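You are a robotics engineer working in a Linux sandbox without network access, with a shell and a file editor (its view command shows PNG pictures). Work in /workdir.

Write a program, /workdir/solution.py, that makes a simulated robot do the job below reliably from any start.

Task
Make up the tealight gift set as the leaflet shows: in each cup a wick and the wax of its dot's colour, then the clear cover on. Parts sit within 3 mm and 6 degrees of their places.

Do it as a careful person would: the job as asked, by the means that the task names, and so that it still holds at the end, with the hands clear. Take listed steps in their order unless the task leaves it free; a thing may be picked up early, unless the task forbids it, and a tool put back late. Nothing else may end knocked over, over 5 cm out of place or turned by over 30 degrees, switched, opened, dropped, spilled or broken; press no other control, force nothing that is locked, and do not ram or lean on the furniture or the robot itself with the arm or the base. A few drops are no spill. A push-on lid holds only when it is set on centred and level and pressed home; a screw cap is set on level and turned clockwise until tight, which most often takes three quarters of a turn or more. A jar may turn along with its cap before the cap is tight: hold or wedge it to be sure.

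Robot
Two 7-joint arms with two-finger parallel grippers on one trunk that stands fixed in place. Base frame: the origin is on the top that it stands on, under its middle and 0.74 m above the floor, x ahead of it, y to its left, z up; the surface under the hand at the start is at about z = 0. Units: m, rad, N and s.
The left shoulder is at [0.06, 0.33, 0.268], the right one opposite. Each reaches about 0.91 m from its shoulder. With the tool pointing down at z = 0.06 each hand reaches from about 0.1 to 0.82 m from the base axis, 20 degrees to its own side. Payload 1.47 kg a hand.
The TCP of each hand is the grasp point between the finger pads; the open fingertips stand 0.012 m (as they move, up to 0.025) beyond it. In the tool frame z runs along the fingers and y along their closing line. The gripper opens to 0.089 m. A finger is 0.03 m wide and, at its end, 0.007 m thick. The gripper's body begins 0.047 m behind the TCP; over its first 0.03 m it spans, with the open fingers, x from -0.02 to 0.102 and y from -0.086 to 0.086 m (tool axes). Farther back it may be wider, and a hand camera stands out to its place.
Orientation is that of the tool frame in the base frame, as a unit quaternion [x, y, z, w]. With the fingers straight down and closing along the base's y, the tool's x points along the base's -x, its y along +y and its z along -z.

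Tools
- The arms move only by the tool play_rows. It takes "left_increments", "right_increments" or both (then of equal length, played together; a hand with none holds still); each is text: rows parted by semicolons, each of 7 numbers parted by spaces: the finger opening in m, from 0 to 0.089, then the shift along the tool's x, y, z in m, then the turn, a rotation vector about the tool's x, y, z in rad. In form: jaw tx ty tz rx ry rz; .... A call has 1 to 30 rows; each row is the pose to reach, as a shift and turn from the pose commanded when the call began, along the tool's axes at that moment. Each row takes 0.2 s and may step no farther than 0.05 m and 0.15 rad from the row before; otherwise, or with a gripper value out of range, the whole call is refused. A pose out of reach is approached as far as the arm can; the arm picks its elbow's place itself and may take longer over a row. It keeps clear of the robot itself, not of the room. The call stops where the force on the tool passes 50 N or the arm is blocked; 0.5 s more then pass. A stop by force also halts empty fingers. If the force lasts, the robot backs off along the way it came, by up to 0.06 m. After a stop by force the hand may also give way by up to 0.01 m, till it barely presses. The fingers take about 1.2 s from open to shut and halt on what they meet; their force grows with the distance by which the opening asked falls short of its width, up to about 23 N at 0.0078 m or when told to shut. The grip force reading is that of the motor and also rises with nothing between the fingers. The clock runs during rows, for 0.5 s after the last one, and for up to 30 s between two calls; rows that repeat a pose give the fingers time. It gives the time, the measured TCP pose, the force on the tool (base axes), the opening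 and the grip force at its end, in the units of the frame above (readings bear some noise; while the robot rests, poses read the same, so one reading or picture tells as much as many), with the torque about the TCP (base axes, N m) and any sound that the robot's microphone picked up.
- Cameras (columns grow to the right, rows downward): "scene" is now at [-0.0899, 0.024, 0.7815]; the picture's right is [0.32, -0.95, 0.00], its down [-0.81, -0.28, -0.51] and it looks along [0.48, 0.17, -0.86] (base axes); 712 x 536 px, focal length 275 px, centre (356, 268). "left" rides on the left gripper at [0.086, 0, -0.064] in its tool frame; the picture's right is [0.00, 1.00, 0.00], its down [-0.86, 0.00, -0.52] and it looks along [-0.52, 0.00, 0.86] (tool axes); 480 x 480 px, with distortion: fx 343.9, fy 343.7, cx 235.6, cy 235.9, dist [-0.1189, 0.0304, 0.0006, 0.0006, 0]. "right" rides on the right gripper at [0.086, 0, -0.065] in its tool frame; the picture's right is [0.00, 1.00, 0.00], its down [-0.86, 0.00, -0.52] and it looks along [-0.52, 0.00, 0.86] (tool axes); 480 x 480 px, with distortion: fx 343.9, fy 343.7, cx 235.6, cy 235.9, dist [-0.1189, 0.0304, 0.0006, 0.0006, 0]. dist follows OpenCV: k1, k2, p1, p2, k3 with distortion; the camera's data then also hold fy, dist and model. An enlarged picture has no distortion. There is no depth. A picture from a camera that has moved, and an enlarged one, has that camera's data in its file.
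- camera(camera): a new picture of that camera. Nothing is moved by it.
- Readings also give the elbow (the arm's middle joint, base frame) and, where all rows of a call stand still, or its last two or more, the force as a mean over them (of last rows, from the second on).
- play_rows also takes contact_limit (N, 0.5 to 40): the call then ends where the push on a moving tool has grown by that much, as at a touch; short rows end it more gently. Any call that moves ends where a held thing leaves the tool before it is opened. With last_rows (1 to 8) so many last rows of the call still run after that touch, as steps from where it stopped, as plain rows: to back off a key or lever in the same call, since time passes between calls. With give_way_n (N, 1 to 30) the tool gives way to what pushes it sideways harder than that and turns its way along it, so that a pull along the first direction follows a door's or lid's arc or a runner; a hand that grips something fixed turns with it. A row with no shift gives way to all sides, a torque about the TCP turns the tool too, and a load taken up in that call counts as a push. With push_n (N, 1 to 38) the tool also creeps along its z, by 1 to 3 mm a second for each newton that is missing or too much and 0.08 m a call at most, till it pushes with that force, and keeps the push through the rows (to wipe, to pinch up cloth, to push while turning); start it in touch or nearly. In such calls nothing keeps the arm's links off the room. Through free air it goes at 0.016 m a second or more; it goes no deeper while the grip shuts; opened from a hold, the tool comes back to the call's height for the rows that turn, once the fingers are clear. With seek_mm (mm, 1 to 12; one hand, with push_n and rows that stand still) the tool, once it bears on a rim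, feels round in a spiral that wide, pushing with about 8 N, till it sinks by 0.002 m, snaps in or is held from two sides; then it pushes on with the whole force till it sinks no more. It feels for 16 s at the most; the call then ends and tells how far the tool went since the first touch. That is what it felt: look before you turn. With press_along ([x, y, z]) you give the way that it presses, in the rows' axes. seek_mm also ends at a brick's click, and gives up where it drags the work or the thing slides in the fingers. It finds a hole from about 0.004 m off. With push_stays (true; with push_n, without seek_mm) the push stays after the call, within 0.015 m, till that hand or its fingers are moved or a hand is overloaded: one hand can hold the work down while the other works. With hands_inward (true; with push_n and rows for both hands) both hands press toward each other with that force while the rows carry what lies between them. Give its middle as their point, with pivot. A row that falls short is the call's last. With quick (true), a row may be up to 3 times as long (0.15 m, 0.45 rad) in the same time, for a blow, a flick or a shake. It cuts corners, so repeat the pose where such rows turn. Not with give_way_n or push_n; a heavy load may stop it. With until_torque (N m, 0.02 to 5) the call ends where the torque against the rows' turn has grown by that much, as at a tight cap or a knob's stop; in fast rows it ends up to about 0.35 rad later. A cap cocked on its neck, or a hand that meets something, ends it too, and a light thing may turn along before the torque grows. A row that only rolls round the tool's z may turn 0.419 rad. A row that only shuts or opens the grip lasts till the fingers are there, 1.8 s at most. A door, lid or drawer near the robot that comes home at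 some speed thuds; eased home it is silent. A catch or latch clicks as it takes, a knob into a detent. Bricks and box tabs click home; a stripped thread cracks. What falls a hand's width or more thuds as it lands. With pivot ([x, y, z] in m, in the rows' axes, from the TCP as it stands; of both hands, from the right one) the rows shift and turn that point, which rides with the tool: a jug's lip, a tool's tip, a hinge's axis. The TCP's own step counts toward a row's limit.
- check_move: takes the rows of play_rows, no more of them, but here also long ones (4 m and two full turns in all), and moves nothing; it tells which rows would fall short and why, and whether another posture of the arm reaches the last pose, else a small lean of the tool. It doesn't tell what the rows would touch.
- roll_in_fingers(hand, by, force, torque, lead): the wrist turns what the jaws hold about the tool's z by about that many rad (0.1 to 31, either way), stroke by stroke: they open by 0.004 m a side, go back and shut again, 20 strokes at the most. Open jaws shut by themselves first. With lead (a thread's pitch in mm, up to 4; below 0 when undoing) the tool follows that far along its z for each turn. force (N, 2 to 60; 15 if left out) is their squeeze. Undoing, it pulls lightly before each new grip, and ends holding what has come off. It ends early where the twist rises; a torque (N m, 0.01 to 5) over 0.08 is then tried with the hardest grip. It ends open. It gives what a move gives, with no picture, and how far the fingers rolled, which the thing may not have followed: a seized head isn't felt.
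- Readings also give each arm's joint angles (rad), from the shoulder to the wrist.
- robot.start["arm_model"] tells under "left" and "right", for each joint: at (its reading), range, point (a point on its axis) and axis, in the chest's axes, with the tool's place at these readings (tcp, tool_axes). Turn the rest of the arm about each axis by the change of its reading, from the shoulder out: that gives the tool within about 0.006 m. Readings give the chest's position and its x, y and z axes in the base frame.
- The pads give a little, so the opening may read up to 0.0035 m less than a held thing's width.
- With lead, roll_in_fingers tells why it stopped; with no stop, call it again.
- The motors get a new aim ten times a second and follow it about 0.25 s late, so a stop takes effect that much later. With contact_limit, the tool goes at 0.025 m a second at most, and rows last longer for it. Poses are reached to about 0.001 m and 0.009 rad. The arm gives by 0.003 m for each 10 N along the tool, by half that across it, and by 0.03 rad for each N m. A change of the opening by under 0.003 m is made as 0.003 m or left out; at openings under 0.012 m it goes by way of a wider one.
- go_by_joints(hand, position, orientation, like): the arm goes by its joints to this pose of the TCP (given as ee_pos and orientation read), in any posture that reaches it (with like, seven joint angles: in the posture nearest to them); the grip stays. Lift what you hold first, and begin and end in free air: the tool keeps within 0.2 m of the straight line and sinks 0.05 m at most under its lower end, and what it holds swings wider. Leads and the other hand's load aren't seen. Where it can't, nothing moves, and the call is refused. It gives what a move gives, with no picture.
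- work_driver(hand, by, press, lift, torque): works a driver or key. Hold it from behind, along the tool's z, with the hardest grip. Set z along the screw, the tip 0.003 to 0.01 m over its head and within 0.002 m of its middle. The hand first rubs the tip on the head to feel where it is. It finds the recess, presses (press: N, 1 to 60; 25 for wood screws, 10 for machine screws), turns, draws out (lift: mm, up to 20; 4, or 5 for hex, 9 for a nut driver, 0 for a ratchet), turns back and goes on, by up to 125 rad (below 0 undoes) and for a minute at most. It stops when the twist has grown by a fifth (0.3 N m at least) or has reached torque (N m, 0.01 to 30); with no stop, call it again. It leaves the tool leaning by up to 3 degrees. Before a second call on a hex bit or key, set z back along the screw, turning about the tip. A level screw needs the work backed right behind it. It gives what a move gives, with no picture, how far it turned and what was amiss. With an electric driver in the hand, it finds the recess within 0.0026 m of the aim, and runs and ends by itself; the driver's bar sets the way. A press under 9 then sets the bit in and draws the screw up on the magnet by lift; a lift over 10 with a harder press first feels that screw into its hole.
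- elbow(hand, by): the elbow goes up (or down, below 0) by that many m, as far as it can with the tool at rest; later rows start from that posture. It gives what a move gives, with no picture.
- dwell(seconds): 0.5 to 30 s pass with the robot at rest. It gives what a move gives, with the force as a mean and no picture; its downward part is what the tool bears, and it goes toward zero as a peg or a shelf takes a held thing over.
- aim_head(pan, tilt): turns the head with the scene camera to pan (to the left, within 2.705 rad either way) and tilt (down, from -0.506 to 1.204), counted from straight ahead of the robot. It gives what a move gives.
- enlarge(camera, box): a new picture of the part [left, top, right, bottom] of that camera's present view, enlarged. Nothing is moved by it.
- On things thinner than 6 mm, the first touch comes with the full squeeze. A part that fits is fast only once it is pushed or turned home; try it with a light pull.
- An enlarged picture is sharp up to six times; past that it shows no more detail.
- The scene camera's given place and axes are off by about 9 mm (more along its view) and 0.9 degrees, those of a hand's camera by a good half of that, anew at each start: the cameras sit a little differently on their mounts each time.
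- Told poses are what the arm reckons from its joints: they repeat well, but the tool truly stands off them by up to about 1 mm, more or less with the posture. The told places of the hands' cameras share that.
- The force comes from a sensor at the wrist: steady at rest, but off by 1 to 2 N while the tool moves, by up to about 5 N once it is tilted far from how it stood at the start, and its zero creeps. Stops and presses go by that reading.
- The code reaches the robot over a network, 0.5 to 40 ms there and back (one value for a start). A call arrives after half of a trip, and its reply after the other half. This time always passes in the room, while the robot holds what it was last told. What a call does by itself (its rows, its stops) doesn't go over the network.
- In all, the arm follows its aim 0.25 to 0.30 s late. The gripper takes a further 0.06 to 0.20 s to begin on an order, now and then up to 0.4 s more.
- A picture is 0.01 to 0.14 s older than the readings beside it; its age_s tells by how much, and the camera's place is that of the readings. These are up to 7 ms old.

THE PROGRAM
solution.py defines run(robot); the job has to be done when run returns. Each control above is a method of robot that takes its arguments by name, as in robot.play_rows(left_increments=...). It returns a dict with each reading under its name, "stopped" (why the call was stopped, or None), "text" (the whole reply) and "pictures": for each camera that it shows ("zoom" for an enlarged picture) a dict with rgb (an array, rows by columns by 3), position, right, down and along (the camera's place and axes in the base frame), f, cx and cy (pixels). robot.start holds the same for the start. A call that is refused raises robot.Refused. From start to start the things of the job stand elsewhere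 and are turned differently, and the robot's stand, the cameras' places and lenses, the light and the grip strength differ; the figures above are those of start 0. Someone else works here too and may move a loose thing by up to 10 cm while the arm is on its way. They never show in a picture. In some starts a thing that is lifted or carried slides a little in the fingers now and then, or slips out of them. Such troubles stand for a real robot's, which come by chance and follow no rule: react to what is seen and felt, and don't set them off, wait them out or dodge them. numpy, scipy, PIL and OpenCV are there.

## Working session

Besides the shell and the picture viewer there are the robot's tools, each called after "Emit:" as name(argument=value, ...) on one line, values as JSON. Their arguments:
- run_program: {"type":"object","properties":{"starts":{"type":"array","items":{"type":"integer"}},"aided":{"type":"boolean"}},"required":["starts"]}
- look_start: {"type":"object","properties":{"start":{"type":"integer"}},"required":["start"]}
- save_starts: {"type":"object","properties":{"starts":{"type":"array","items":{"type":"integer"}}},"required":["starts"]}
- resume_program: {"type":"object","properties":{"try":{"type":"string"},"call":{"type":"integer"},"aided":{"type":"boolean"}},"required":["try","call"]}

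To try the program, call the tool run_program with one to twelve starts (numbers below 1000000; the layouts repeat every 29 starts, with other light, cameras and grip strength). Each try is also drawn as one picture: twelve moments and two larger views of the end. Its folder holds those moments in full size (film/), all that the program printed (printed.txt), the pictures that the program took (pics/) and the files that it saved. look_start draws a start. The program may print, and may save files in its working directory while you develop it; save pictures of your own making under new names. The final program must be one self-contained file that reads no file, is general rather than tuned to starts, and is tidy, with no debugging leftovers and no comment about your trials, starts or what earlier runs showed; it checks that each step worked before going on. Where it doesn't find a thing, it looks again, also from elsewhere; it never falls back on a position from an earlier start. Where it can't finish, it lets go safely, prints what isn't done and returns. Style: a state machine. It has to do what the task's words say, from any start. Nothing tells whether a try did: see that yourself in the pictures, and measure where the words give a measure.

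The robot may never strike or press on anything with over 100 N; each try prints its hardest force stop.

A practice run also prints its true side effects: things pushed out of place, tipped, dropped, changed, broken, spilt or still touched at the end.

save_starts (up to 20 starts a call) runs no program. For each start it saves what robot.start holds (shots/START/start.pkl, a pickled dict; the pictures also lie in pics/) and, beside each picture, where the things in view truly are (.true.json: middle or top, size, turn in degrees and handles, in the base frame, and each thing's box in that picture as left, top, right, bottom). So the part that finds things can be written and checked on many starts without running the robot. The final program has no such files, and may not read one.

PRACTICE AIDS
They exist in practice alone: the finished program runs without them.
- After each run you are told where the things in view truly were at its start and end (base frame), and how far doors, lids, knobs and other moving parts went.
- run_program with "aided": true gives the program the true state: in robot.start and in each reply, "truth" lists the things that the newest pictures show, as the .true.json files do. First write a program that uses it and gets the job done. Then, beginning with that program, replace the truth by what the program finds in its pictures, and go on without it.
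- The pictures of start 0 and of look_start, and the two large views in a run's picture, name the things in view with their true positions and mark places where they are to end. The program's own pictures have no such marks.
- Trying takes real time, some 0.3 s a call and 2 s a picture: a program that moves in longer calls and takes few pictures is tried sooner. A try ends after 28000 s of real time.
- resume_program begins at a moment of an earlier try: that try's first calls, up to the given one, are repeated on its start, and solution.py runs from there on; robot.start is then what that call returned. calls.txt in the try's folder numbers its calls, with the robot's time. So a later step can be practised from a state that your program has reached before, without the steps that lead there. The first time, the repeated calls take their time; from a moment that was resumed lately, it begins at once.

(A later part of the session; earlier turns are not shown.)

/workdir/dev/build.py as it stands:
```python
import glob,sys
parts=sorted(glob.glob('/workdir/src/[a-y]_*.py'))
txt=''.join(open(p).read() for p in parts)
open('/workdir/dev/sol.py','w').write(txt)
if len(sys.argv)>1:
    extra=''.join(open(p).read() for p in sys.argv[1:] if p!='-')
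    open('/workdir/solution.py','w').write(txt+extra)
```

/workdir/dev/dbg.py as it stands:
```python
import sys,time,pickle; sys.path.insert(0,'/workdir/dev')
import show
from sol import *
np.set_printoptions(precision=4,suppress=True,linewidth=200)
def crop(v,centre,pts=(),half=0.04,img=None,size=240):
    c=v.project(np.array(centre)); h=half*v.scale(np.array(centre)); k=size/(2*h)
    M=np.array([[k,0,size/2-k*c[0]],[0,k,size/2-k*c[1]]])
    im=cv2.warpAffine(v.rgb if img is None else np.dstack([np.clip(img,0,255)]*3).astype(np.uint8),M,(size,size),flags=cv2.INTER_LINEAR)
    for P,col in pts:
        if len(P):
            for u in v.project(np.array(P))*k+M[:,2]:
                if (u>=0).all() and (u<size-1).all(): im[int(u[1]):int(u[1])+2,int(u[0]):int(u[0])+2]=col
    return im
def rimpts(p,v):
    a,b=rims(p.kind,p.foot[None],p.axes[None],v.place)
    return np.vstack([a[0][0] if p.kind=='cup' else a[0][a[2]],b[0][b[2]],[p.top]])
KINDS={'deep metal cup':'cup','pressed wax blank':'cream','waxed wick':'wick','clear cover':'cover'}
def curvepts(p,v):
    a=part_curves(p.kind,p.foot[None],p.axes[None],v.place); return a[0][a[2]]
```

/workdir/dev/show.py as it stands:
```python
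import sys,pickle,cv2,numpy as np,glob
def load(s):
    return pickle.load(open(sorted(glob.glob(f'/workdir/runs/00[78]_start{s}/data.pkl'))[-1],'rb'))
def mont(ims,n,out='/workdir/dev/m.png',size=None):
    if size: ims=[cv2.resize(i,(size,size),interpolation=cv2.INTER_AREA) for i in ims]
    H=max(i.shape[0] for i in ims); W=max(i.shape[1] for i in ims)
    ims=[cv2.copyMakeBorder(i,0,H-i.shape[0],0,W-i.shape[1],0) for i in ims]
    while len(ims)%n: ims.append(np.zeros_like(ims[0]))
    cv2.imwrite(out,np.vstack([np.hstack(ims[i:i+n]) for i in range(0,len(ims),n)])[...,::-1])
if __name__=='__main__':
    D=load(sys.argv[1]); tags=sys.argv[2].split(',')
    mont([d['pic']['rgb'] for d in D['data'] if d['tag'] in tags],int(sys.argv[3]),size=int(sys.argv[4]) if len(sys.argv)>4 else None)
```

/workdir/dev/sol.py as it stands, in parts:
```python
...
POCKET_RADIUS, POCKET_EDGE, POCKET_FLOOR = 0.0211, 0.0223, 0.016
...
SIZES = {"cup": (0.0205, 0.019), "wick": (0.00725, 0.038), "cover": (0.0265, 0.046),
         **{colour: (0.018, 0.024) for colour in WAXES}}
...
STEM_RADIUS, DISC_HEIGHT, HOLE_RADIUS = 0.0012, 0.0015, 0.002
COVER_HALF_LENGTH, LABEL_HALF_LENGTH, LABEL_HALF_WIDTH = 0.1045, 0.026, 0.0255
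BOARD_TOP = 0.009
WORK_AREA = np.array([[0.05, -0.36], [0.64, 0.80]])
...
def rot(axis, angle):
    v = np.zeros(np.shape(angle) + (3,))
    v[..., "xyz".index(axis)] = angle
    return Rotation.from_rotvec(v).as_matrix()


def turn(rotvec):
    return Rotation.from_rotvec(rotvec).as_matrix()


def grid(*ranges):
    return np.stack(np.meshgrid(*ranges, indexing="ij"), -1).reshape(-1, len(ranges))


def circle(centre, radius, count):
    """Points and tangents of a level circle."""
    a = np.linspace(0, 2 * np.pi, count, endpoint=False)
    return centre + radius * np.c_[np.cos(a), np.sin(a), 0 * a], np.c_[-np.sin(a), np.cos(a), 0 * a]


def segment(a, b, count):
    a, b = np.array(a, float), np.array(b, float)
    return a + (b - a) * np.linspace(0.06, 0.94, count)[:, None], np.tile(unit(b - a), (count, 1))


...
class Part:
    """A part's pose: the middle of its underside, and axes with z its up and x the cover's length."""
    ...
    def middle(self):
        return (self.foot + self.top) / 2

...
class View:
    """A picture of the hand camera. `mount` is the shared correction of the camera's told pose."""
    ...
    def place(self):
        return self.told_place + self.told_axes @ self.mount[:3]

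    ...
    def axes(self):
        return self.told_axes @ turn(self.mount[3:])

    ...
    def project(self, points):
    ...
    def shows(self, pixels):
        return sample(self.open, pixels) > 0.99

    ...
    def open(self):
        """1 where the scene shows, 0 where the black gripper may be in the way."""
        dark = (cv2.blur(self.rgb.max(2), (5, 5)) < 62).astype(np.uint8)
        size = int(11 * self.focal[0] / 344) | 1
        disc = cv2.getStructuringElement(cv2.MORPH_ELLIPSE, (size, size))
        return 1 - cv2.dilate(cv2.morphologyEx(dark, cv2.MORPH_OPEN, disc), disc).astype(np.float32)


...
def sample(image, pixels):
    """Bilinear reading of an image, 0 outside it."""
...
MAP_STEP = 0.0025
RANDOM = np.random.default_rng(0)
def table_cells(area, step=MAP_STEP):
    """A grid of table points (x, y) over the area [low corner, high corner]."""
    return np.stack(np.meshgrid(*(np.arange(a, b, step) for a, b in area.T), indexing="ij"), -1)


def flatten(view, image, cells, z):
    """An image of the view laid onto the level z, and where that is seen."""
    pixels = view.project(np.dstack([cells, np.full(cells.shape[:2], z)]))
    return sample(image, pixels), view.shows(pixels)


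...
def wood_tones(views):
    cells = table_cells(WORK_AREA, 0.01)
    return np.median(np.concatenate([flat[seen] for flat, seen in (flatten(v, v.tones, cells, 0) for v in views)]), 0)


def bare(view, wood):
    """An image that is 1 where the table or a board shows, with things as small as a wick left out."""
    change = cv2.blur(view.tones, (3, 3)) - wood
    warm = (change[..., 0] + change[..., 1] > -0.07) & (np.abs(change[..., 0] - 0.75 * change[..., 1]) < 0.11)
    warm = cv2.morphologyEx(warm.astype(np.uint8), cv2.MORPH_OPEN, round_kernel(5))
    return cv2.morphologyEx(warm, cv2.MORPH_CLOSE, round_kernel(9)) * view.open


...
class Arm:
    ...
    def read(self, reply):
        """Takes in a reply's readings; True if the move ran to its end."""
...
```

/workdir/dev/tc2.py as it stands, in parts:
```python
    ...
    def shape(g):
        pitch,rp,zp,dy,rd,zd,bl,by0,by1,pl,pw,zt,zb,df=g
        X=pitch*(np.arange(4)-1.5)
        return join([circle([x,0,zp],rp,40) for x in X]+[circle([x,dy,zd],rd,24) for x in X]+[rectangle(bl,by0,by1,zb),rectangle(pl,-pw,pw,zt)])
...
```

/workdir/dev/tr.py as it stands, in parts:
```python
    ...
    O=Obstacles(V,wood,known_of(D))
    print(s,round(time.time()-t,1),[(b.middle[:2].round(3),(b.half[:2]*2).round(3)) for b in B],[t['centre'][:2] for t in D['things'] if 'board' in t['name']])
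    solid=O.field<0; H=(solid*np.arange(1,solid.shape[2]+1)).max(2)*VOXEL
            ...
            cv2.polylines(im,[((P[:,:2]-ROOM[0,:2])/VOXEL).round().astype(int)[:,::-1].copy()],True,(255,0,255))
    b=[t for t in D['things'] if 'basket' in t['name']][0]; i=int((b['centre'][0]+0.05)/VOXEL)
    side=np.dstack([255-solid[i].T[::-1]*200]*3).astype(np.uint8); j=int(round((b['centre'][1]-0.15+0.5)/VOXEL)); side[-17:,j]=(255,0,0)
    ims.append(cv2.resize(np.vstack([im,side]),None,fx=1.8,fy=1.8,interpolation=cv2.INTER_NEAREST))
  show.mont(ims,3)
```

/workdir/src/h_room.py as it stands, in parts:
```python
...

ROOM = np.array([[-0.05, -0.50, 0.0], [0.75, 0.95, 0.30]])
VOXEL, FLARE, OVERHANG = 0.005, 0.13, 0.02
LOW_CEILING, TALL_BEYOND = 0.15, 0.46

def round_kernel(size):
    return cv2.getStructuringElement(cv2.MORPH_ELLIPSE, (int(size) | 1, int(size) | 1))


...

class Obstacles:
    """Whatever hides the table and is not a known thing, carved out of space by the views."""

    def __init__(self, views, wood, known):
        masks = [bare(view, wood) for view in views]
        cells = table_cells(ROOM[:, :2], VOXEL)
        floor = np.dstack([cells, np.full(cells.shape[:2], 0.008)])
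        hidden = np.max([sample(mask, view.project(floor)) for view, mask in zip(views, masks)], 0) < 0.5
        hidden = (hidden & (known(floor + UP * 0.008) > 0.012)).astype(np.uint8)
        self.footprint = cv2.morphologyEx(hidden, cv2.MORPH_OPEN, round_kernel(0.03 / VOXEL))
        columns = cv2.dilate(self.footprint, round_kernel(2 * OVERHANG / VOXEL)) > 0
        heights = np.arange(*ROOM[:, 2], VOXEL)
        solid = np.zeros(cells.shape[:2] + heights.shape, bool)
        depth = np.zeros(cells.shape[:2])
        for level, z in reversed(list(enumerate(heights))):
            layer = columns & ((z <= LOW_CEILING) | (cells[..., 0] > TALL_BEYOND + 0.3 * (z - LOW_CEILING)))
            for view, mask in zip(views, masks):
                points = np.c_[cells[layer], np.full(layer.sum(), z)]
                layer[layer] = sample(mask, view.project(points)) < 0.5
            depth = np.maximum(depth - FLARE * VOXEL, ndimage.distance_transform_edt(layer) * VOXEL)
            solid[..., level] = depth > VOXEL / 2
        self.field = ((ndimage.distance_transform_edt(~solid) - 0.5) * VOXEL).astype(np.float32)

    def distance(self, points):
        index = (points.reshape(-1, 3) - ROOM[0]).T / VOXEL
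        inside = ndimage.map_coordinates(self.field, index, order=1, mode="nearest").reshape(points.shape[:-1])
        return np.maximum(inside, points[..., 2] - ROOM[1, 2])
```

View /workdir/dev/m.png

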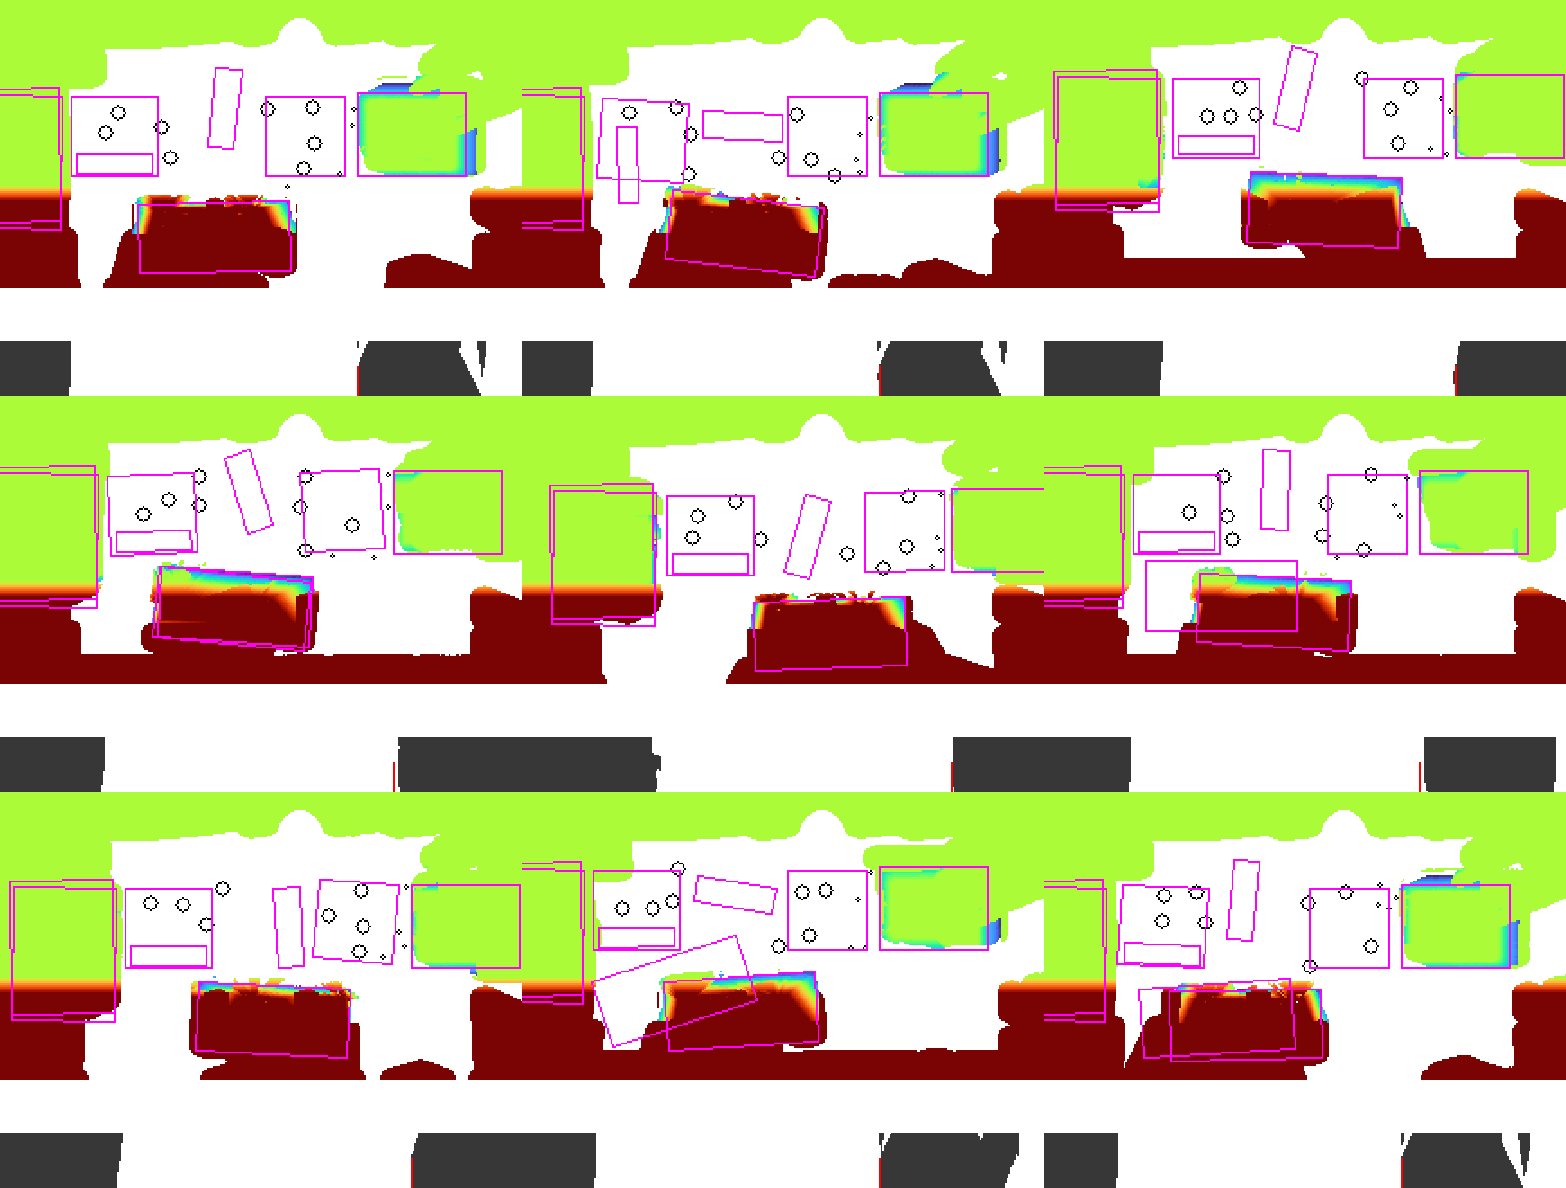

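```bash
cd /workdir && ls runs/008_start22 && grep -v "None F" runs/008_start22/log.txt | grep -v ' None t' | head -5 | cut -c1-300; cat runs/008_start22/printed.txt | cut -c1-200 | head; cat > /tmp/t.py <<'E'
import sys; sys.path.insert(0,'dev')
from dbg import *
C=pickle.load(open('dev/cal.pkl','rb')); ims=[]
for s in (1,13,22):
    D=show.load(s); mount,h=C[s]
    V=[View(d['pic'],mount,None) for d in D['data'] if d['tag'] in('survey',)]
    wood=wood_tones(V)
    b=[t for t in D['things'] if 'basket' in t['name']][0]; y0=b['centre'][1]-0.15; x0=b['centre'][0]; print(b)
    for v in sorted(V,key=lambda v:abs(v.place[1]-y0))[:3]:
        pts=[(segment((x0-.1,y0,z),(x0+.1,y0,z),30)[0],c) for z,c in((0.085,(255,0,0)),(0,(0,0,255)))]
        ims.append(crop(v,[x0+0.05,y0,0.04],pts,half=0.07,size=260)); ims.append(crop(v,[x0+0.05,y0,0.04],pts,half=0.07,size=260,img=bare(v,wood)*200))
show.mont(ims,6)
E
python3 /tmp/t.py
```

```text
calls.txt
data.pkl
film
film.png
log.txt
pics
printed.txt
solution.py
ELBOW None [0.696, -0.429, -0.595, 2.265, -0.251, 1.25, -2.918] [0.0161, -0.4059, 0.5522]
done 44 148.9080512523651
{'name': 'washing basket', 'centre': [0.32, 0.64, 0.043], 'size': [0.3, 0.23, 0.085], 'yaw': -90.0, 'tilt': 0, 'foot_top_z': [0.0, 0.085]}
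{'name': 'washing basket', 'centre': [0.27, 0.74, 0.043], 'size': [0.3, 0.23, 0.085], 'yaw': -90.0, 'tilt': 0, 'foot_top_z': [0.0, 0.085]}
{'name': 'washing basket', 'centre': [0.27, 0.69, 0.043], 'size': [0.3, 0.23, 0.085], 'yaw': -90.0, 'tilt': 0, 'foot_top_z': [0.0, 0.085]}
```

View /workdir/dev/m.png

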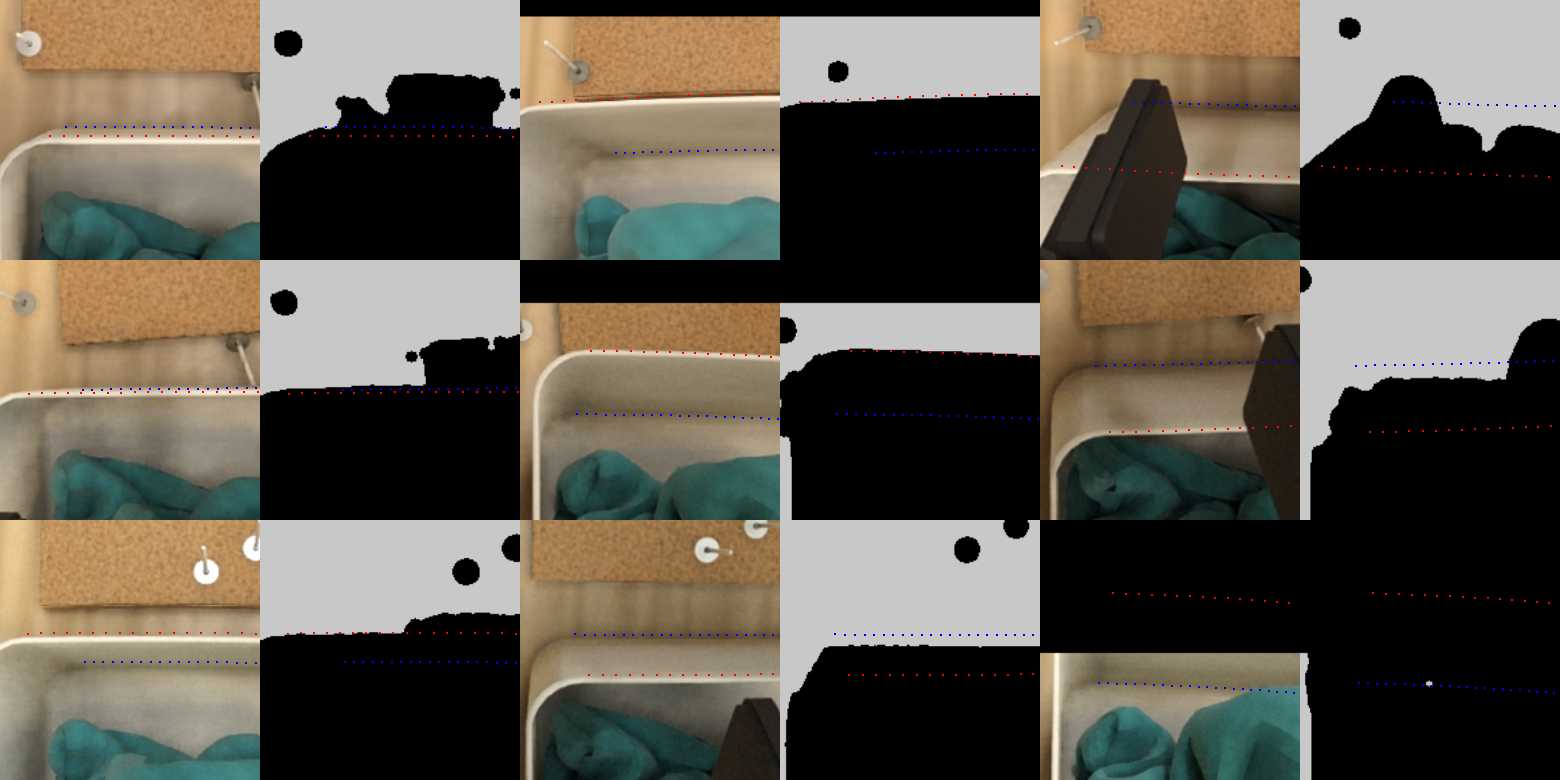

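```bash
cd /workdir && python3 - <<'E'
p='/workdir/src/h_room.py'; s=open(p).read()
i=s.index('class Obstacles')
s=s[:i]+'''class Obstacles:
    """Whatever hides the table and is not a known thing, carved out of space by the views.

    Things near the robot are no higher than the basket's load; farther off, the leaflet leans back from its foot.
    """

    def __init__(self, views, wood, known):
        masks = [bare(view, wood) for view in views]
        cells = table_cells(ROOM[:, :2], VOXEL)

        def hidden(where, z):
            where = where.copy()
            for view, mask in zip(views, masks):
                where[where] = sample(mask, view.project(np.c_[cells[where], np.full(where.sum(), z)])) < 0.5
            return where

        def without_specks(where, size):
            return cv2.morphologyEx(where.astype(np.uint8), cv2.MORPH_OPEN, round_kernel(size / VOXEL)) > 0

        unknown = known(np.dstack([cells, np.full(cells.shape[:2], 0.015)])) > 0.006
        footprint = without_specks(hidden(unknown, 0.004), 0.03)
        columns = unknown & (ndimage.distance_transform_edt(~footprint) < 0.04 / VOXEL)
        front = np.maximum.accumulate(np.where(footprint, -1, cells[..., 0]), axis=0)
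        ceiling = np.where(cells[..., 0] < TALL_BEYOND, LOW_CEILING, TALL_SLOPE * (cells[..., 0] - front))
        levels = np.arange(*ROOM[:, 2], VOXEL)
        solid = np.zeros(cells.shape[:2] + (len(levels) + 1,), bool)
        for i, z in reversed(list(enumerate(levels))):
            above = solid[..., i + 1]
            solid[..., i] = without_specks(above | hidden(columns & ~above & (z < ceiling), z), 0.018)
        self.field = ((ndimage.distance_transform_edt(~solid) - 0.5) * VOXEL).astype(np.float32)

    def distance(self, points):
        index = (points.reshape(-1, 3) - ROOM[0]).T / VOXEL
        inside = ndimage.map_coordinates(self.field, index, order=1, mode="nearest").reshape(points.shape[:-1])
        return np.hypot(inside, np.maximum(points[..., 2] - ROOM[1, 2], 0)) * np.sign(inside + (points[..., 2] > ROOM[1, 2]))
'''
s=s.replace('''        return np.hypot(inside, np.maximum(points[..., 2] - ROOM[1, 2], 0)) * np.sign(inside + (points[..., 2] > ROOM[1, 2]))''','''        return np.maximum(inside, points[..., 2] - ROOM[1, 2])''')
s=s.replace('''ROOM = np.array([[-0.05, -0.50, 0.0], [0.75, 0.95, 0.30]])
VOXEL, FLARE, OVERHANG = 0.005, 0.13, 0.02
LOW_CEILING, TALL_BEYOND = 0.15, 0.46''','''ROOM, VOXEL = np.array([[0.0, -0.44, 0.0], [0.72, 0.90, 0.27]]), 0.004
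LOW_CEILING, TALL_BEYOND, TALL_SLOPE = 0.15, 0.445, 2.9''')
open(p,'w').write(s)
p='/workdir/dev/tr.py'; s=open(p).read()
s=s.replace("i=int((b['centre'][0]+0.05)/VOXEL)","i=int((b['centre'][0])/VOXEL)").replace("-0.15+0.5)","-0.15+0.44)").replace('fx=1.8,fy=1.8','fx=1.5,fy=1.5')
s=s.replace("print(s,round(time.time()-t,1),[(b.middle[:2].round(3),(b.half[:2]*2).round(3)) for b in B],[t['centre'][:2] for t in D['things'] if 'board' in t['name']])","b=[t for t in D['things'] if 'basket' in t['name']][0]; print(s,round(time.time()-t,1),[(O.distance(grid(b['centre'][0]+np.linspace(-0.09,0.09,7),[b['centre'][1]-0.16],[z]))*1000).round().astype(int).tolist() for z in (0.02,0.08)])")
open(p,'w').write(s)
E
python3 dev/build.py && python3 dev/tr.py 1 9 10 11 13 15 21 22 24 25 27 28
```

```text
1 3.4 [[-2, 2, 6, 6, 6, 6, 14], [-2, 2, 7, 7, 7, 7, 14]]
9 3.4 [[-2, -2, 6, 6, 3, 4, 10], [-2, -2, 6, 6, 6, 6, 10]]
10 1.6 [[3, -2, -2, 3, 4, 1, 4], [3, -2, -2, 4, 8, 5, 8]]
11 2.5 [[3, -2, -2, 3, 3, 1, 4], [3, -2, -2, 4, 5, 4, 6]]
13 2.4 [[6, 6, 6, 6, 12, 10, 11], [7, 6, 6, 6, 12, 10, 11]]
15 2.2 [[-2, 2, 6, 6, 4, -2, 6], [-2, 2, 6, 6, 6, 2, 6]]
21 2.0 [[3, -2, -2, -2, 4, 0, 4], [3, -2, -2, -2, 6, 0, 5]]
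22 1.6 [[0, 4, 0, 8, 20, 24, 24], [8, 8, 0, 8, 20, 24, 24]]
24 2.4 [[-1, -2, 4, 4, 0, 4, 8], [-1, -2, 9, 8, 0, 8, 9]]
25 1.6 [[-2, -2, -2, -2, 10, 10, 6], [-2, -2, -2, -2, 10, 10, 7]]
27 2.6 [[1, -2, 4, 4, 4, 4, 6], [1, -2, 8, 8, 8, 8, 8]]
28 3.1 [[-2, -2, 2, 6, -2, 6, 6], [-2, -2, 6, 6, -2, 6, 6]]
```

View /workdir/dev/m.png

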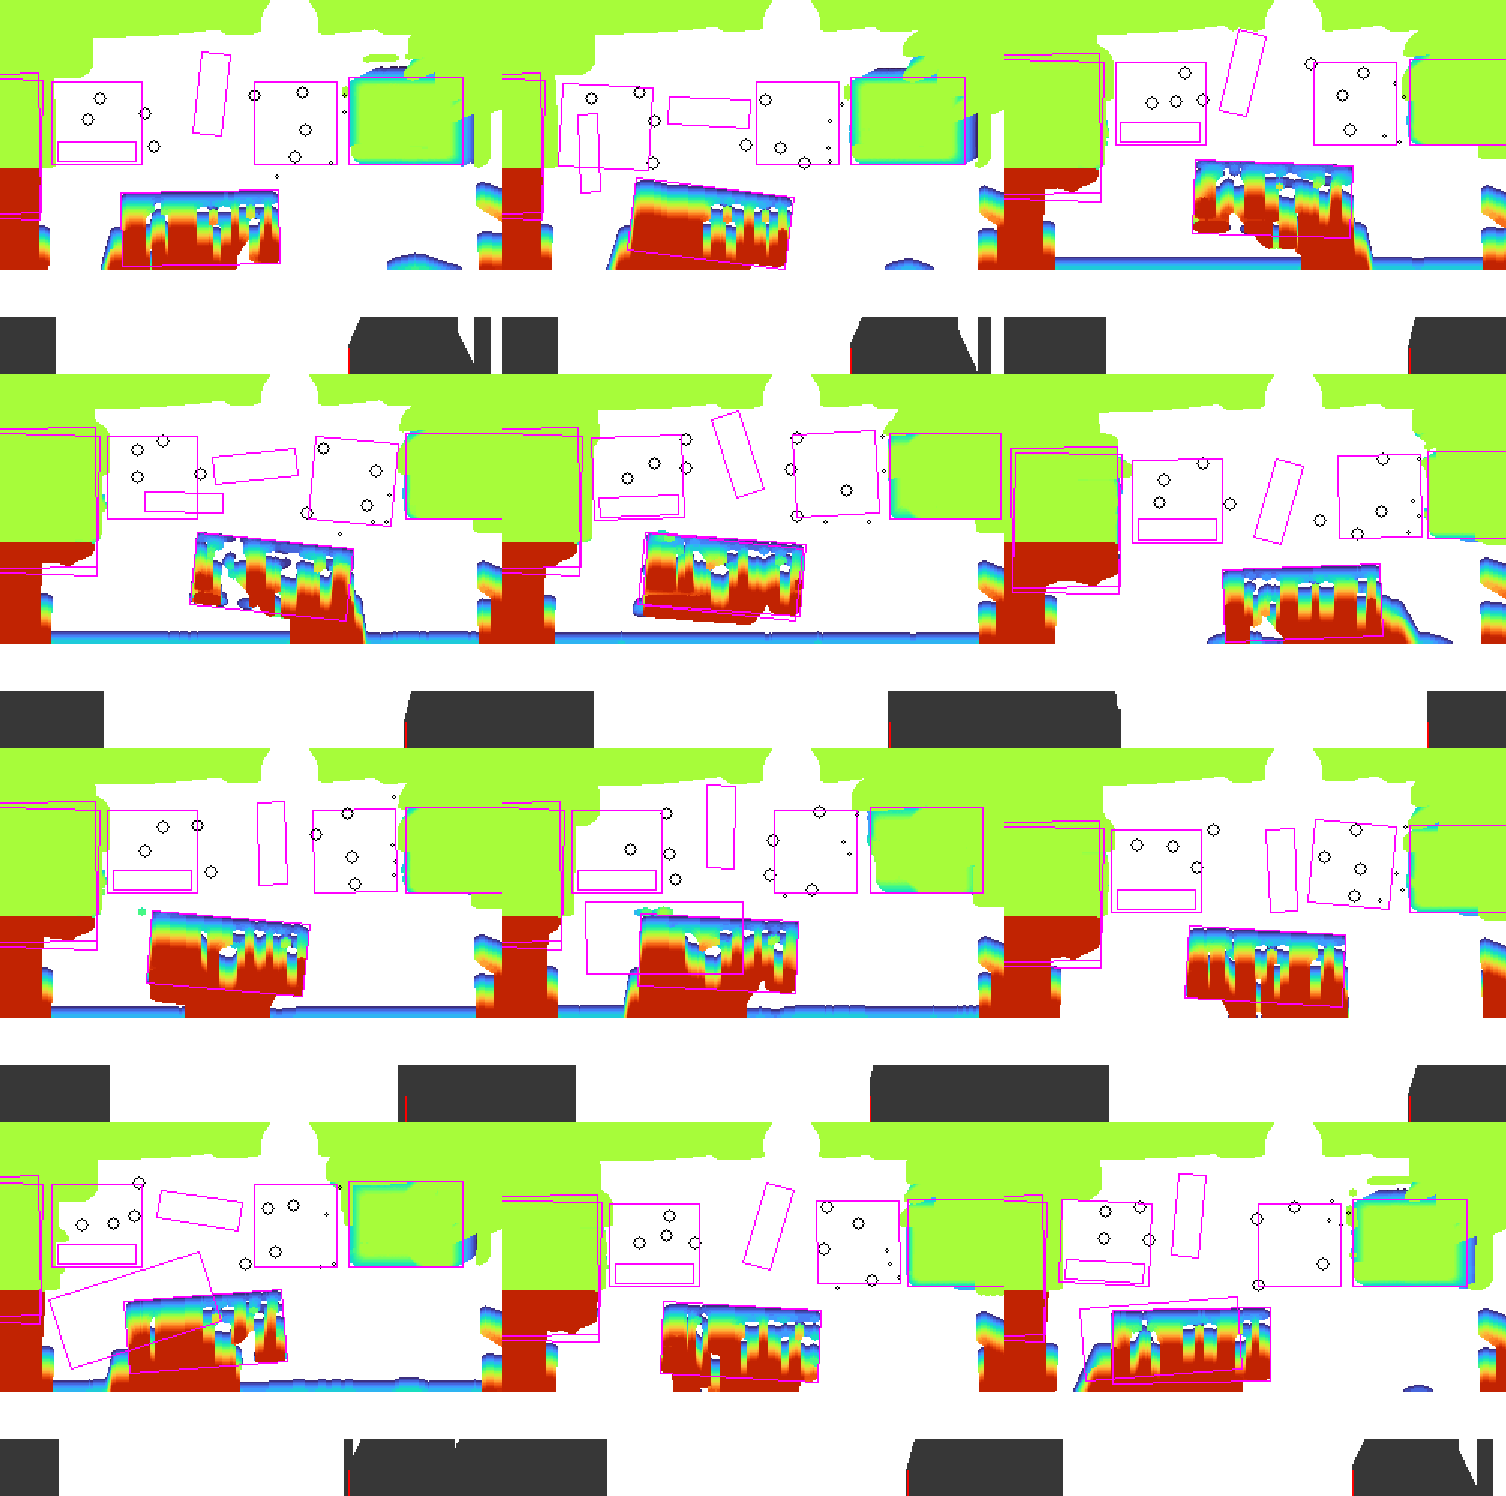

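```bash
cd /workdir && cat > src/g_room.py <<'E'


# ---------------------------------------------------------------- the cover and the things round the work

ROOM = np.array([[0.0, -0.44], [0.76, 1.0]])
BASKET, BASKET_RIM, BASKET_LOAD = (0.15, 0.115), 0.085, 0.15
LEAFLET, LEAFLET_TOP = (0.21, 0.0965), 0.265
OTHER_TOP = 0.045


def outside(*excess):
    """Distance from a solid, given by how far points lie beyond each of its bounds; negative inside."""
    return np.sqrt(sum(np.maximum(e, 0) ** 2 for e in excess)) + np.minimum(np.maximum.reduce(excess), 0)


def local(pose, points):
    """Coordinates of points in the frame of a flat thing at pose (x, y, yaw), as three arrays."""
    return np.moveaxis((points - [pose[0], pose[1], 0]) @ rot("z", pose[2]), -1, 0)


def slab(pose, half_x, half_y, top):
    """The distance function of a block that stands on the table."""
    def distance(points):
        u, v, z = local(pose, points)
        return outside(np.abs(u) - half_x, np.abs(v) - half_y, z - top)
    return distance


def heap(pose, half_x, half_y, wall, slope, top):
    """The distance function of a block whose top rises from its walls with a slope."""
    def distance(points):
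        u, v, z = local(pose, points)
        u, v = np.abs(u) - half_x, np.abs(v) - half_y
        roof = (z - wall + slope * (np.maximum(u, v) if wall else v)) / np.hypot(1, slope)
        return np.maximum(outside(u, v, z - top), roof)
    return distance


def round_kernel(size):
    return cv2.getStructuringElement(cv2.MORPH_ELLIPSE, (int(size) | 1, int(size) | 1))


def mosaic(views, images, cells, z):
    """The mean of the views' images laid onto the level z; 0 where no view sees it."""
    flats = [flatten(view, image, cells, z) for view, image in zip(views, images)]
    return sum(flat * seen for flat, seen in flats) / np.maximum(sum(seen for _, seen in flats), 1)


def best_matches(image, cells, weights, reach, count):
    """Poses (x, y, yaw) where the pattern weights(u, v) best matches a map, for a pattern like after half a turn."""
    step = cells[1, 0, 0] - cells[0, 0, 0]
    offsets = table_cells(np.outer([-1, 1], [1, 1]) * (reach // step) * step + [[0], [1e-6]], step)
    yaws = np.arange(0, np.pi, step / reach)
    scores = np.array([cv2.filter2D(np.float32(image), -1, np.float32(weights(*np.moveaxis(
        offsets @ rot("z", yaw)[:2, :2], -1, 0))), borderType=cv2.BORDER_CONSTANT) for yaw in yaws])
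    best, poses = scores.max(0), []
    for _ in range(count):
        i, j = np.unravel_index(best.argmax(), best.shape)
        poses.append(np.r_[cells[i, j], yaws[scores[:, i, j].argmax()]])
        best[np.linalg.norm(cells - cells[i, j], axis=2) < reach / 3] = -np.inf
    return poses


def outline_weights(half_x, half_y, band):
    def weights(u, v):
        gap = outside(np.abs(u) - half_x, np.abs(v) - half_y)
        return -np.sign(gap) * (np.abs(gap) < band)
    return weights


def polish(score, pose, shift, rounds=5):
    """Random search for the flat pose with the best score; returns both."""
    for scale in shift * 0.55 ** np.arange(rounds):
        poses = pose + RANDOM.normal(size=(150, 3)) * [scale, scale, 5 * scale] * RANDOM.random((150, 1))
        poses[0] = pose
        scores = score(poses)
        pose = poses[scores.argmax()]
    return scores.max(), pose


def all_placed(poses, points):
    return points @ rot("z", poses[:, 2]).transpose(0, 2, 1) + (poses * [1, 1, 0])[:, None]


def step_across(views, images, poses, inner, outer):
    """For each pose, the mean fall of the images from inner points to outer ones, limited to 1."""
    total, count = 0, 0
    for view, image in zip(views, images):
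        a, b = (view.project(all_placed(poses, points)) for points in (inner, outer))
        seen = view.shows(a) & view.shows(b)
        total += (np.clip(sample(image, a) - sample(image, b), -1, 1) * seen).sum(1)
        count += seen.sum(1)
    return total / (count + len(inner) / 2)


def loop(half_x, half_y, z, grow, corner=0.0):
    """Points along a rectangle that is grown outward, without its corners."""
    x, y = np.linspace(corner - half_x, half_x - corner, 14), np.linspace(corner - half_y, half_y - corner, 10)
    return np.vstack([grid(x, [-half_y - grow, half_y + grow], [z]), grid([-half_x - grow, half_x + grow], y, [z])])


def fit_cover(views, pose, shift):
    """The cover near a flat pose, standing on a board, the table or the holder; a sure find scores over 0.6."""
    radius, height = SIZES["cover"]
    images = [view.warmth / -0.1 for view in views]
    fits = []
    for level in (0, BOARD_TOP, POCKET_FLOOR):
        def points(grow):
            label = grid(np.array([-1, 1]) * (LABEL_HALF_LENGTH - grow), np.linspace(-0.02, 0.02, 10), [level + height])
            return np.vstack([loop(COVER_HALF_LENGTH, radius, level + height, grow, 0.004)[[*range(10), *range(18, 48)]], label])

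        inner, outer = points(-0.0025), points(0.0025)
        score, found = polish(lambda poses: step_across(views, images, poses, inner, outer), pose, shift)
        fits.append(Part("cover", np.r_[found[:2], level], rot("z", found[2]), score))
    return max(fits, key=lambda part: part.score)


def cover_guesses(views, area, count):
    """Flat poses where the views show a warm label between two hazy halves."""
    def weights(u, v):
        body = outside(np.abs(u) - COVER_HALF_LENGTH, np.abs(v) - SIZES["cover"][0])
        label = (body < 0) & (np.abs(u) < LABEL_HALF_LENGTH)
        around = (body > 0.008) & (body < 0.02)
        halves = (body < 0) & ~label
        return 0.6 * label / label.sum() + 0.4 * around / around.sum() - halves / halves.sum()

    cells = table_cells(area, 0.004)
    wood = wood_tones(views)
    images = [np.where(np.abs(view.tint) < 0.15, np.clip(view.warmth - wood[0] - wood[1], -0.2, 0), -0.1) for view in views]
    return best_matches(mosaic(views, images, cells, 0.052), cells, weights, 0.13, count)


def wood_tones(views):
    cells = table_cells(WORK_AREA, 0.01)
    return np.median(np.concatenate([flat[seen] for flat, seen in (flatten(v, v.tones, cells, 0) for v in views)]), 0)


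def find_boards(views, wood, cover):
    """The cork boards, as (pose, half length, half width). They are taken to go on under the cover."""
    cells = table_cells(WORK_AREA)
    images = [np.sign(cv2.blur(view.warmth, (5, 5)) - wood[0] - wood[1] - 0.2) for view in views]
    cork = np.uint8(mosaic(views, images, cells, BOARD_TOP) > 0)
    if cover is not None:
        cork |= distance_to(cover, np.dstack([cells, np.full(cork.shape, cover.middle[2])])) < 0.006
    count, labels = cv2.connectedComponents(cv2.morphologyEx(cork, cv2.MORPH_OPEN, round_kernel(0.016 / MAP_STEP)))
    boards = []
    for patch in (cells[labels == i] for i in range(1, count)):
        if len(patch) * MAP_STEP ** 2 > 0.008:
            middle, size, angle = cv2.minAreaRect(np.float32(patch * 1000))
            boards.append((np.r_[np.array(middle) / 1000, np.radians(angle)], *(np.array(size) / 2000 + MAP_STEP / 2)))
    return boards


def distance_to(part, points):
    radius, height = SIZES[part.kind]
    u, v, z = np.moveaxis((points - part.foot) @ part.axes, -1, 0)
    if part.kind == "cover":
        return outside(np.abs(u) - COVER_HALF_LENGTH, np.abs(v) - radius, np.abs(z - height / 2) - height / 2)
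    across = np.hypot(u, v)
    if part.kind == "wick":
        return np.minimum(outside(across - radius, np.abs(z - DISC_HEIGHT / 2) - DISC_HEIGHT / 2),
                          outside(across - STEM_RADIUS, np.abs(z - height / 2) - height / 2))
    return outside(across - radius, np.abs(z - height / 2) - height / 2)


def find_obstacles(views, wood, known):
    """Distance functions of the leaflet, the basket and whatever else hides the table but isn't known."""
    cells = table_cells(ROOM, 0.005)
    pale = [np.tanh((wood[0] + wood[1] - 0.09 - cv2.blur(view.warmth, (3, 3))) / 0.05) for view in views]
    grey = [np.where(view.hues < 0, image, 0) for view, image in zip(views, pale)]
    found = []

    def unexplained(images, z):
        points = np.dstack([cells, np.full(cells.shape[:2], 0.012)])
        free = np.min([distance(points) for distance in [known, *found]], 0) > 0.012
        return np.where(free, mosaic(views, images, cells, z), -1)

    def leaflet_score(poses):
        return step_across(views, grey, poses, loop(*LEAFLET, 0, -0.004), loop(*LEAFLET, 0, 0.004))

    def rim_score(poses):
        rim = loop(*BASKET, BASKET_RIM, -0.0015, 0.03)
        return sum(step_across(views, bright, poses, rim, loop(*BASKET, BASKET_RIM, grow, 0.03)) for grow in (-0.006, 0.003)) / 2

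    guess = best_matches(unexplained(grey, 0), cells, outline_weights(*LEAFLET, 0.02), 0.26, 1)[0]
    score, pose = polish(leaflet_score, guess, 0.008)
    print('leaflet',round(score,2),pose)
    if score > 0.2:
        found.append(heap(pose, *LEAFLET, 0, LEAFLET_TOP / LEAFLET[1], LEAFLET_TOP))
    bright = [view.paleness for view in views]
    guesses = best_matches(unexplained(grey, 0.05), cells, outline_weights(*BASKET, 0.03), 0.22, 3)
    score, pose = max((polish(rim_score, guess, 0.015, 7) for guess in guesses), key=lambda fit: fit[0])
    print('basket',round(score,2),pose)
    if score > 0.2:
        found.append(heap(pose, *BASKET, BASKET_RIM + 0.002, 1.3, BASKET_LOAD))
    rest = cv2.morphologyEx(np.uint8(unexplained(pale, 0.01) > 0.6), cv2.MORPH_OPEN, round_kernel(11))
    gaps = np.float32(ndimage.distance_transform_edt(1 - rest) * 0.005) if rest.any() else np.ones(rest.shape, np.float32)

    def others(points):
        index = np.clip((points[..., :2] - ROOM[0]) / 0.005, 0, np.array(gaps.shape) - 1)
        return outside(sample(gaps, index[..., ::-1]) - 0.005, points[..., 2] - OTHER_TOP)

    return found + [others]
E
rm src/h_room.py
cat > dev/tr.py <<'E'
import sys; sys.path.insert(0,'dev')
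from dbg import *
np.set_printoptions(precision=3)
C=pickle.load(open('dev/cal.pkl','rb')); ims=[]
def known_of(D):
    B=[slab(np.r_[t['centre'][:2],np.radians(t['yaw'])],t['size'][0]/2,t['size'][1]/2,0.05) for t in D['things'] if t['name'] in KINDS and 'wick' not in t['name'] or 'holder' in t['name']]
    return lambda p:np.min([b(p) for b in B]+[np.linalg.norm(p[...,:2]-[0.06,0.33],axis=-1)-0.07],0)
if __name__=='__main__':
  for s in [int(a) for a in sys.argv[1:]] or C:
    D=show.load(s); mount,h=C[s]; t=time.time()
    V=[View(d['pic'],mount,None) for d in D['data'] if d['tag'] in('survey','high')]
    tr={n:[np.r_[t['centre'],np.radians(t['yaw'])%np.pi] for t in D['things'] if n in t['name']][0] for n in('leaflet','basket','cover')}
    print('---',s,*tr.values())
    cs=[fit_cover(V,g,0.005) for g in cover_guesses(V,WORK_AREA,3)]; c=max(cs,key=lambda p:p.score); print('cover',[round(c.score,2) for c in cs],c.middle,np.arctan2(c.axes[1,0],c.axes[0,0])%np.pi,round(time.time()-t,1))
    wood=wood_tones(V); B=find_boards(V,wood,c)
    O=find_obstacles(V,wood,known_of(D))+[slab(*b,BOARD_TOP) for b in B]
    cells=table_cells(ROOM,0.004); H=np.zeros(cells.shape[:2])
    for z in (0.005,0.04,0.08,0.12,0.16,0.2,0.24):
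        H[np.min([o(np.dstack([cells,H*0+z])) for o in O],0)<0]=z
    im=cv2.applyColorMap(np.clip(H*850+20,0,255).astype(np.uint8),cv2.COLORMAP_TURBO)[...,::-1].copy(); im[H==0]=255
    for t in D['things']:
        if t['name'] in KINDS and 'cover' not in t['name']: cv2.circle(im,tuple(((np.array(t['centre'][:2])-ROOM[0,:2])/.004).round().astype(int)[::-1].tolist()),1 if 'wick' in t['name'] else 4,(0,200,0),1)
        else:
            P=np.array(t['centre'])+(np.array([[1,1,0],[1,-1,0],[-1,-1,0],[-1,1,0]])*t['size']/2)@rot('z',np.radians(t['yaw'])).T
            cv2.polylines(im,[((P[:,:2]-ROOM[0,:2])/.004).round().astype(int)[:,::-1].copy()],True,(255,0,255))
    ims.append(im)
  show.mont(ims,3)
E
python3 dev/build.py && time python3 dev/tr.py
```

```text
--- 1 [0.606 0.092 0.133 1.588] [0.32  0.64  0.043 1.571] [ 0.401 -0.185  0.032  1.571]
cover [np.float64(0.83), np.float64(0.27), np.float64(0.62)] [ 0.401 -0.184  0.032] 1.571202138579515 2.7
leaflet 0.42 [0.605 0.092 1.572]
basket 0.71 [0.319 0.64  1.574]
--- 9 [0.594 0.114 0.133 1.449] [0.32  0.64  0.043 1.571] [ 0.406 -0.21   0.032  0.035]
cover [np.float64(0.81), np.float64(0.3), np.float64(0.13)] [ 0.406 -0.21   0.032] 0.026429055584117123 2.5
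leaflet 0.45 [0.595 0.112 1.461]
basket 0.72 [0.318 0.638 1.575]
--- 10 [0.529 0.275 0.133 1.536] [0.27  0.79  0.043 1.571] [ 0.35  -0.026  0.032  1.571]
cover [np.float64(0.89), np.float64(0.29), np.float64(0.17)] [ 0.349 -0.028  0.032] 1.5741420374023691 2.7
leaflet 0.53 [0.527 0.277 1.543]
basket 0.26 [0.269 0.766 1.57 ]
--- 11 [0.537 0.282 0.133 1.466] [0.27  0.79  0.043 1.571] [0.34  0.047 0.032 1.553]
cover [np.float64(0.9), np.float64(0.25), np.float64(0.61)] [0.34  0.047 0.032] 1.553529355209946 2.7
leaflet 0.55 [0.536 0.284 1.453]
basket 0.56 [0.269 0.788 1.575]
--- 13 [0.532 0.15  0.133 1.501] [0.27  0.74  0.043 1.571] [ 0.35  -0.077  0.032  1.606]
cover [np.float64(0.89), np.float64(0.23), np.float64(0.28)] [ 0.349 -0.078  0.032] 1.5945551406938334 3.3
leaflet 0.52 [0.533 0.146 1.499]
basket 0.6 [0.27  0.739 1.571]
--- 15 [0.608 0.354 0.133 1.606] [0.32  0.84  0.043 1.571] [0.412 0.02  0.032 1.571]
cover [np.float64(0.9), np.float64(0.43), np.float64(0.63)] [0.413 0.019 0.032] 1.569408864187235 2.9
leaflet 0.42 [0.608 0.355 1.595]
basket 0.54 [0.319 0.839 1.571]
--- 21 [0.545 0.165 0.133 1.484] [0.27  0.79  0.043 1.571] [ 0.351 -0.035  0.032  1.571]
cover [np.float64(0.89), np.float64(0.25), np.float64(0.28)] [ 0.352 -0.037  0.032] 1.5595955956374596 2.8
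leaflet 0.56 [0.546 0.163 1.476]
basket 0.54 [0.271 0.789 1.578]
--- 22 [0.546 0.134 0.133 1.518] [0.27  0.69  0.043 1.571] [ 0.351 -0.135  0.032  1.571]
cover [np.float64(0.86), np.float64(0.23), np.float64(0.18)] [ 0.351 -0.132  0.032] 1.581345334768132 2.7
leaflet 0.5 [0.546 0.137 1.525]
basket 0.67 [0.27  0.691 1.568]
--- 24 [0.58  0.255 0.133 1.518] [0.32  0.79  0.043 1.571] [ 0.401 -0.035  0.032  1.571]
cover [np.float64(0.89), np.float64(0.64), np.float64(0.27)] [ 0.402 -0.034  0.032] 1.575390948851105 3.6
leaflet 0.47 [0.581 0.26  1.526]
basket 0.61 [0.32  0.791 1.573]
--- 25 [0.556 0.106 0.133 1.641] [0.27  0.64  0.043 1.571] [ 0.351 -0.185  0.032  1.571]
cover [np.float64(0.83), np.float64(0.32), np.float64(0.35)] [ 0.351 -0.182  0.032] 1.5805722035720962 2.8
leaflet 0.48 [0.556 0.108 1.649]
basket 0.71 [0.27  0.641 1.572]
--- 27 [0.584 0.194 0.133 1.518] [0.32  0.79  0.043 1.571] [ 0.401 -0.035  0.032  1.571]
cover [np.float64(0.89), np.float64(0.22), np.float64(0.29)] [ 0.402 -0.035  0.032] 1.5654630764177906 2.5
leaflet 0.5 [0.585 0.193 1.526]
basket 0.58 [0.321 0.789 1.574]
--- 28 [0.594 0.058 0.133 1.588] [0.32  0.64  0.043 1.571] [ 0.397 -0.175  0.032  1.518]
cover [np.float64(0.83), np.float64(0.33), np.float64(0.23)] [ 0.396 -0.178  0.032] 1.5240401420401783 2.5
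leaflet 0.46 [0.593 0.055 1.587]
basket 0.36 [0.319 0.656 1.578]
real	1m45.365s
user	1m43.873s
sys	0m1.813s
```

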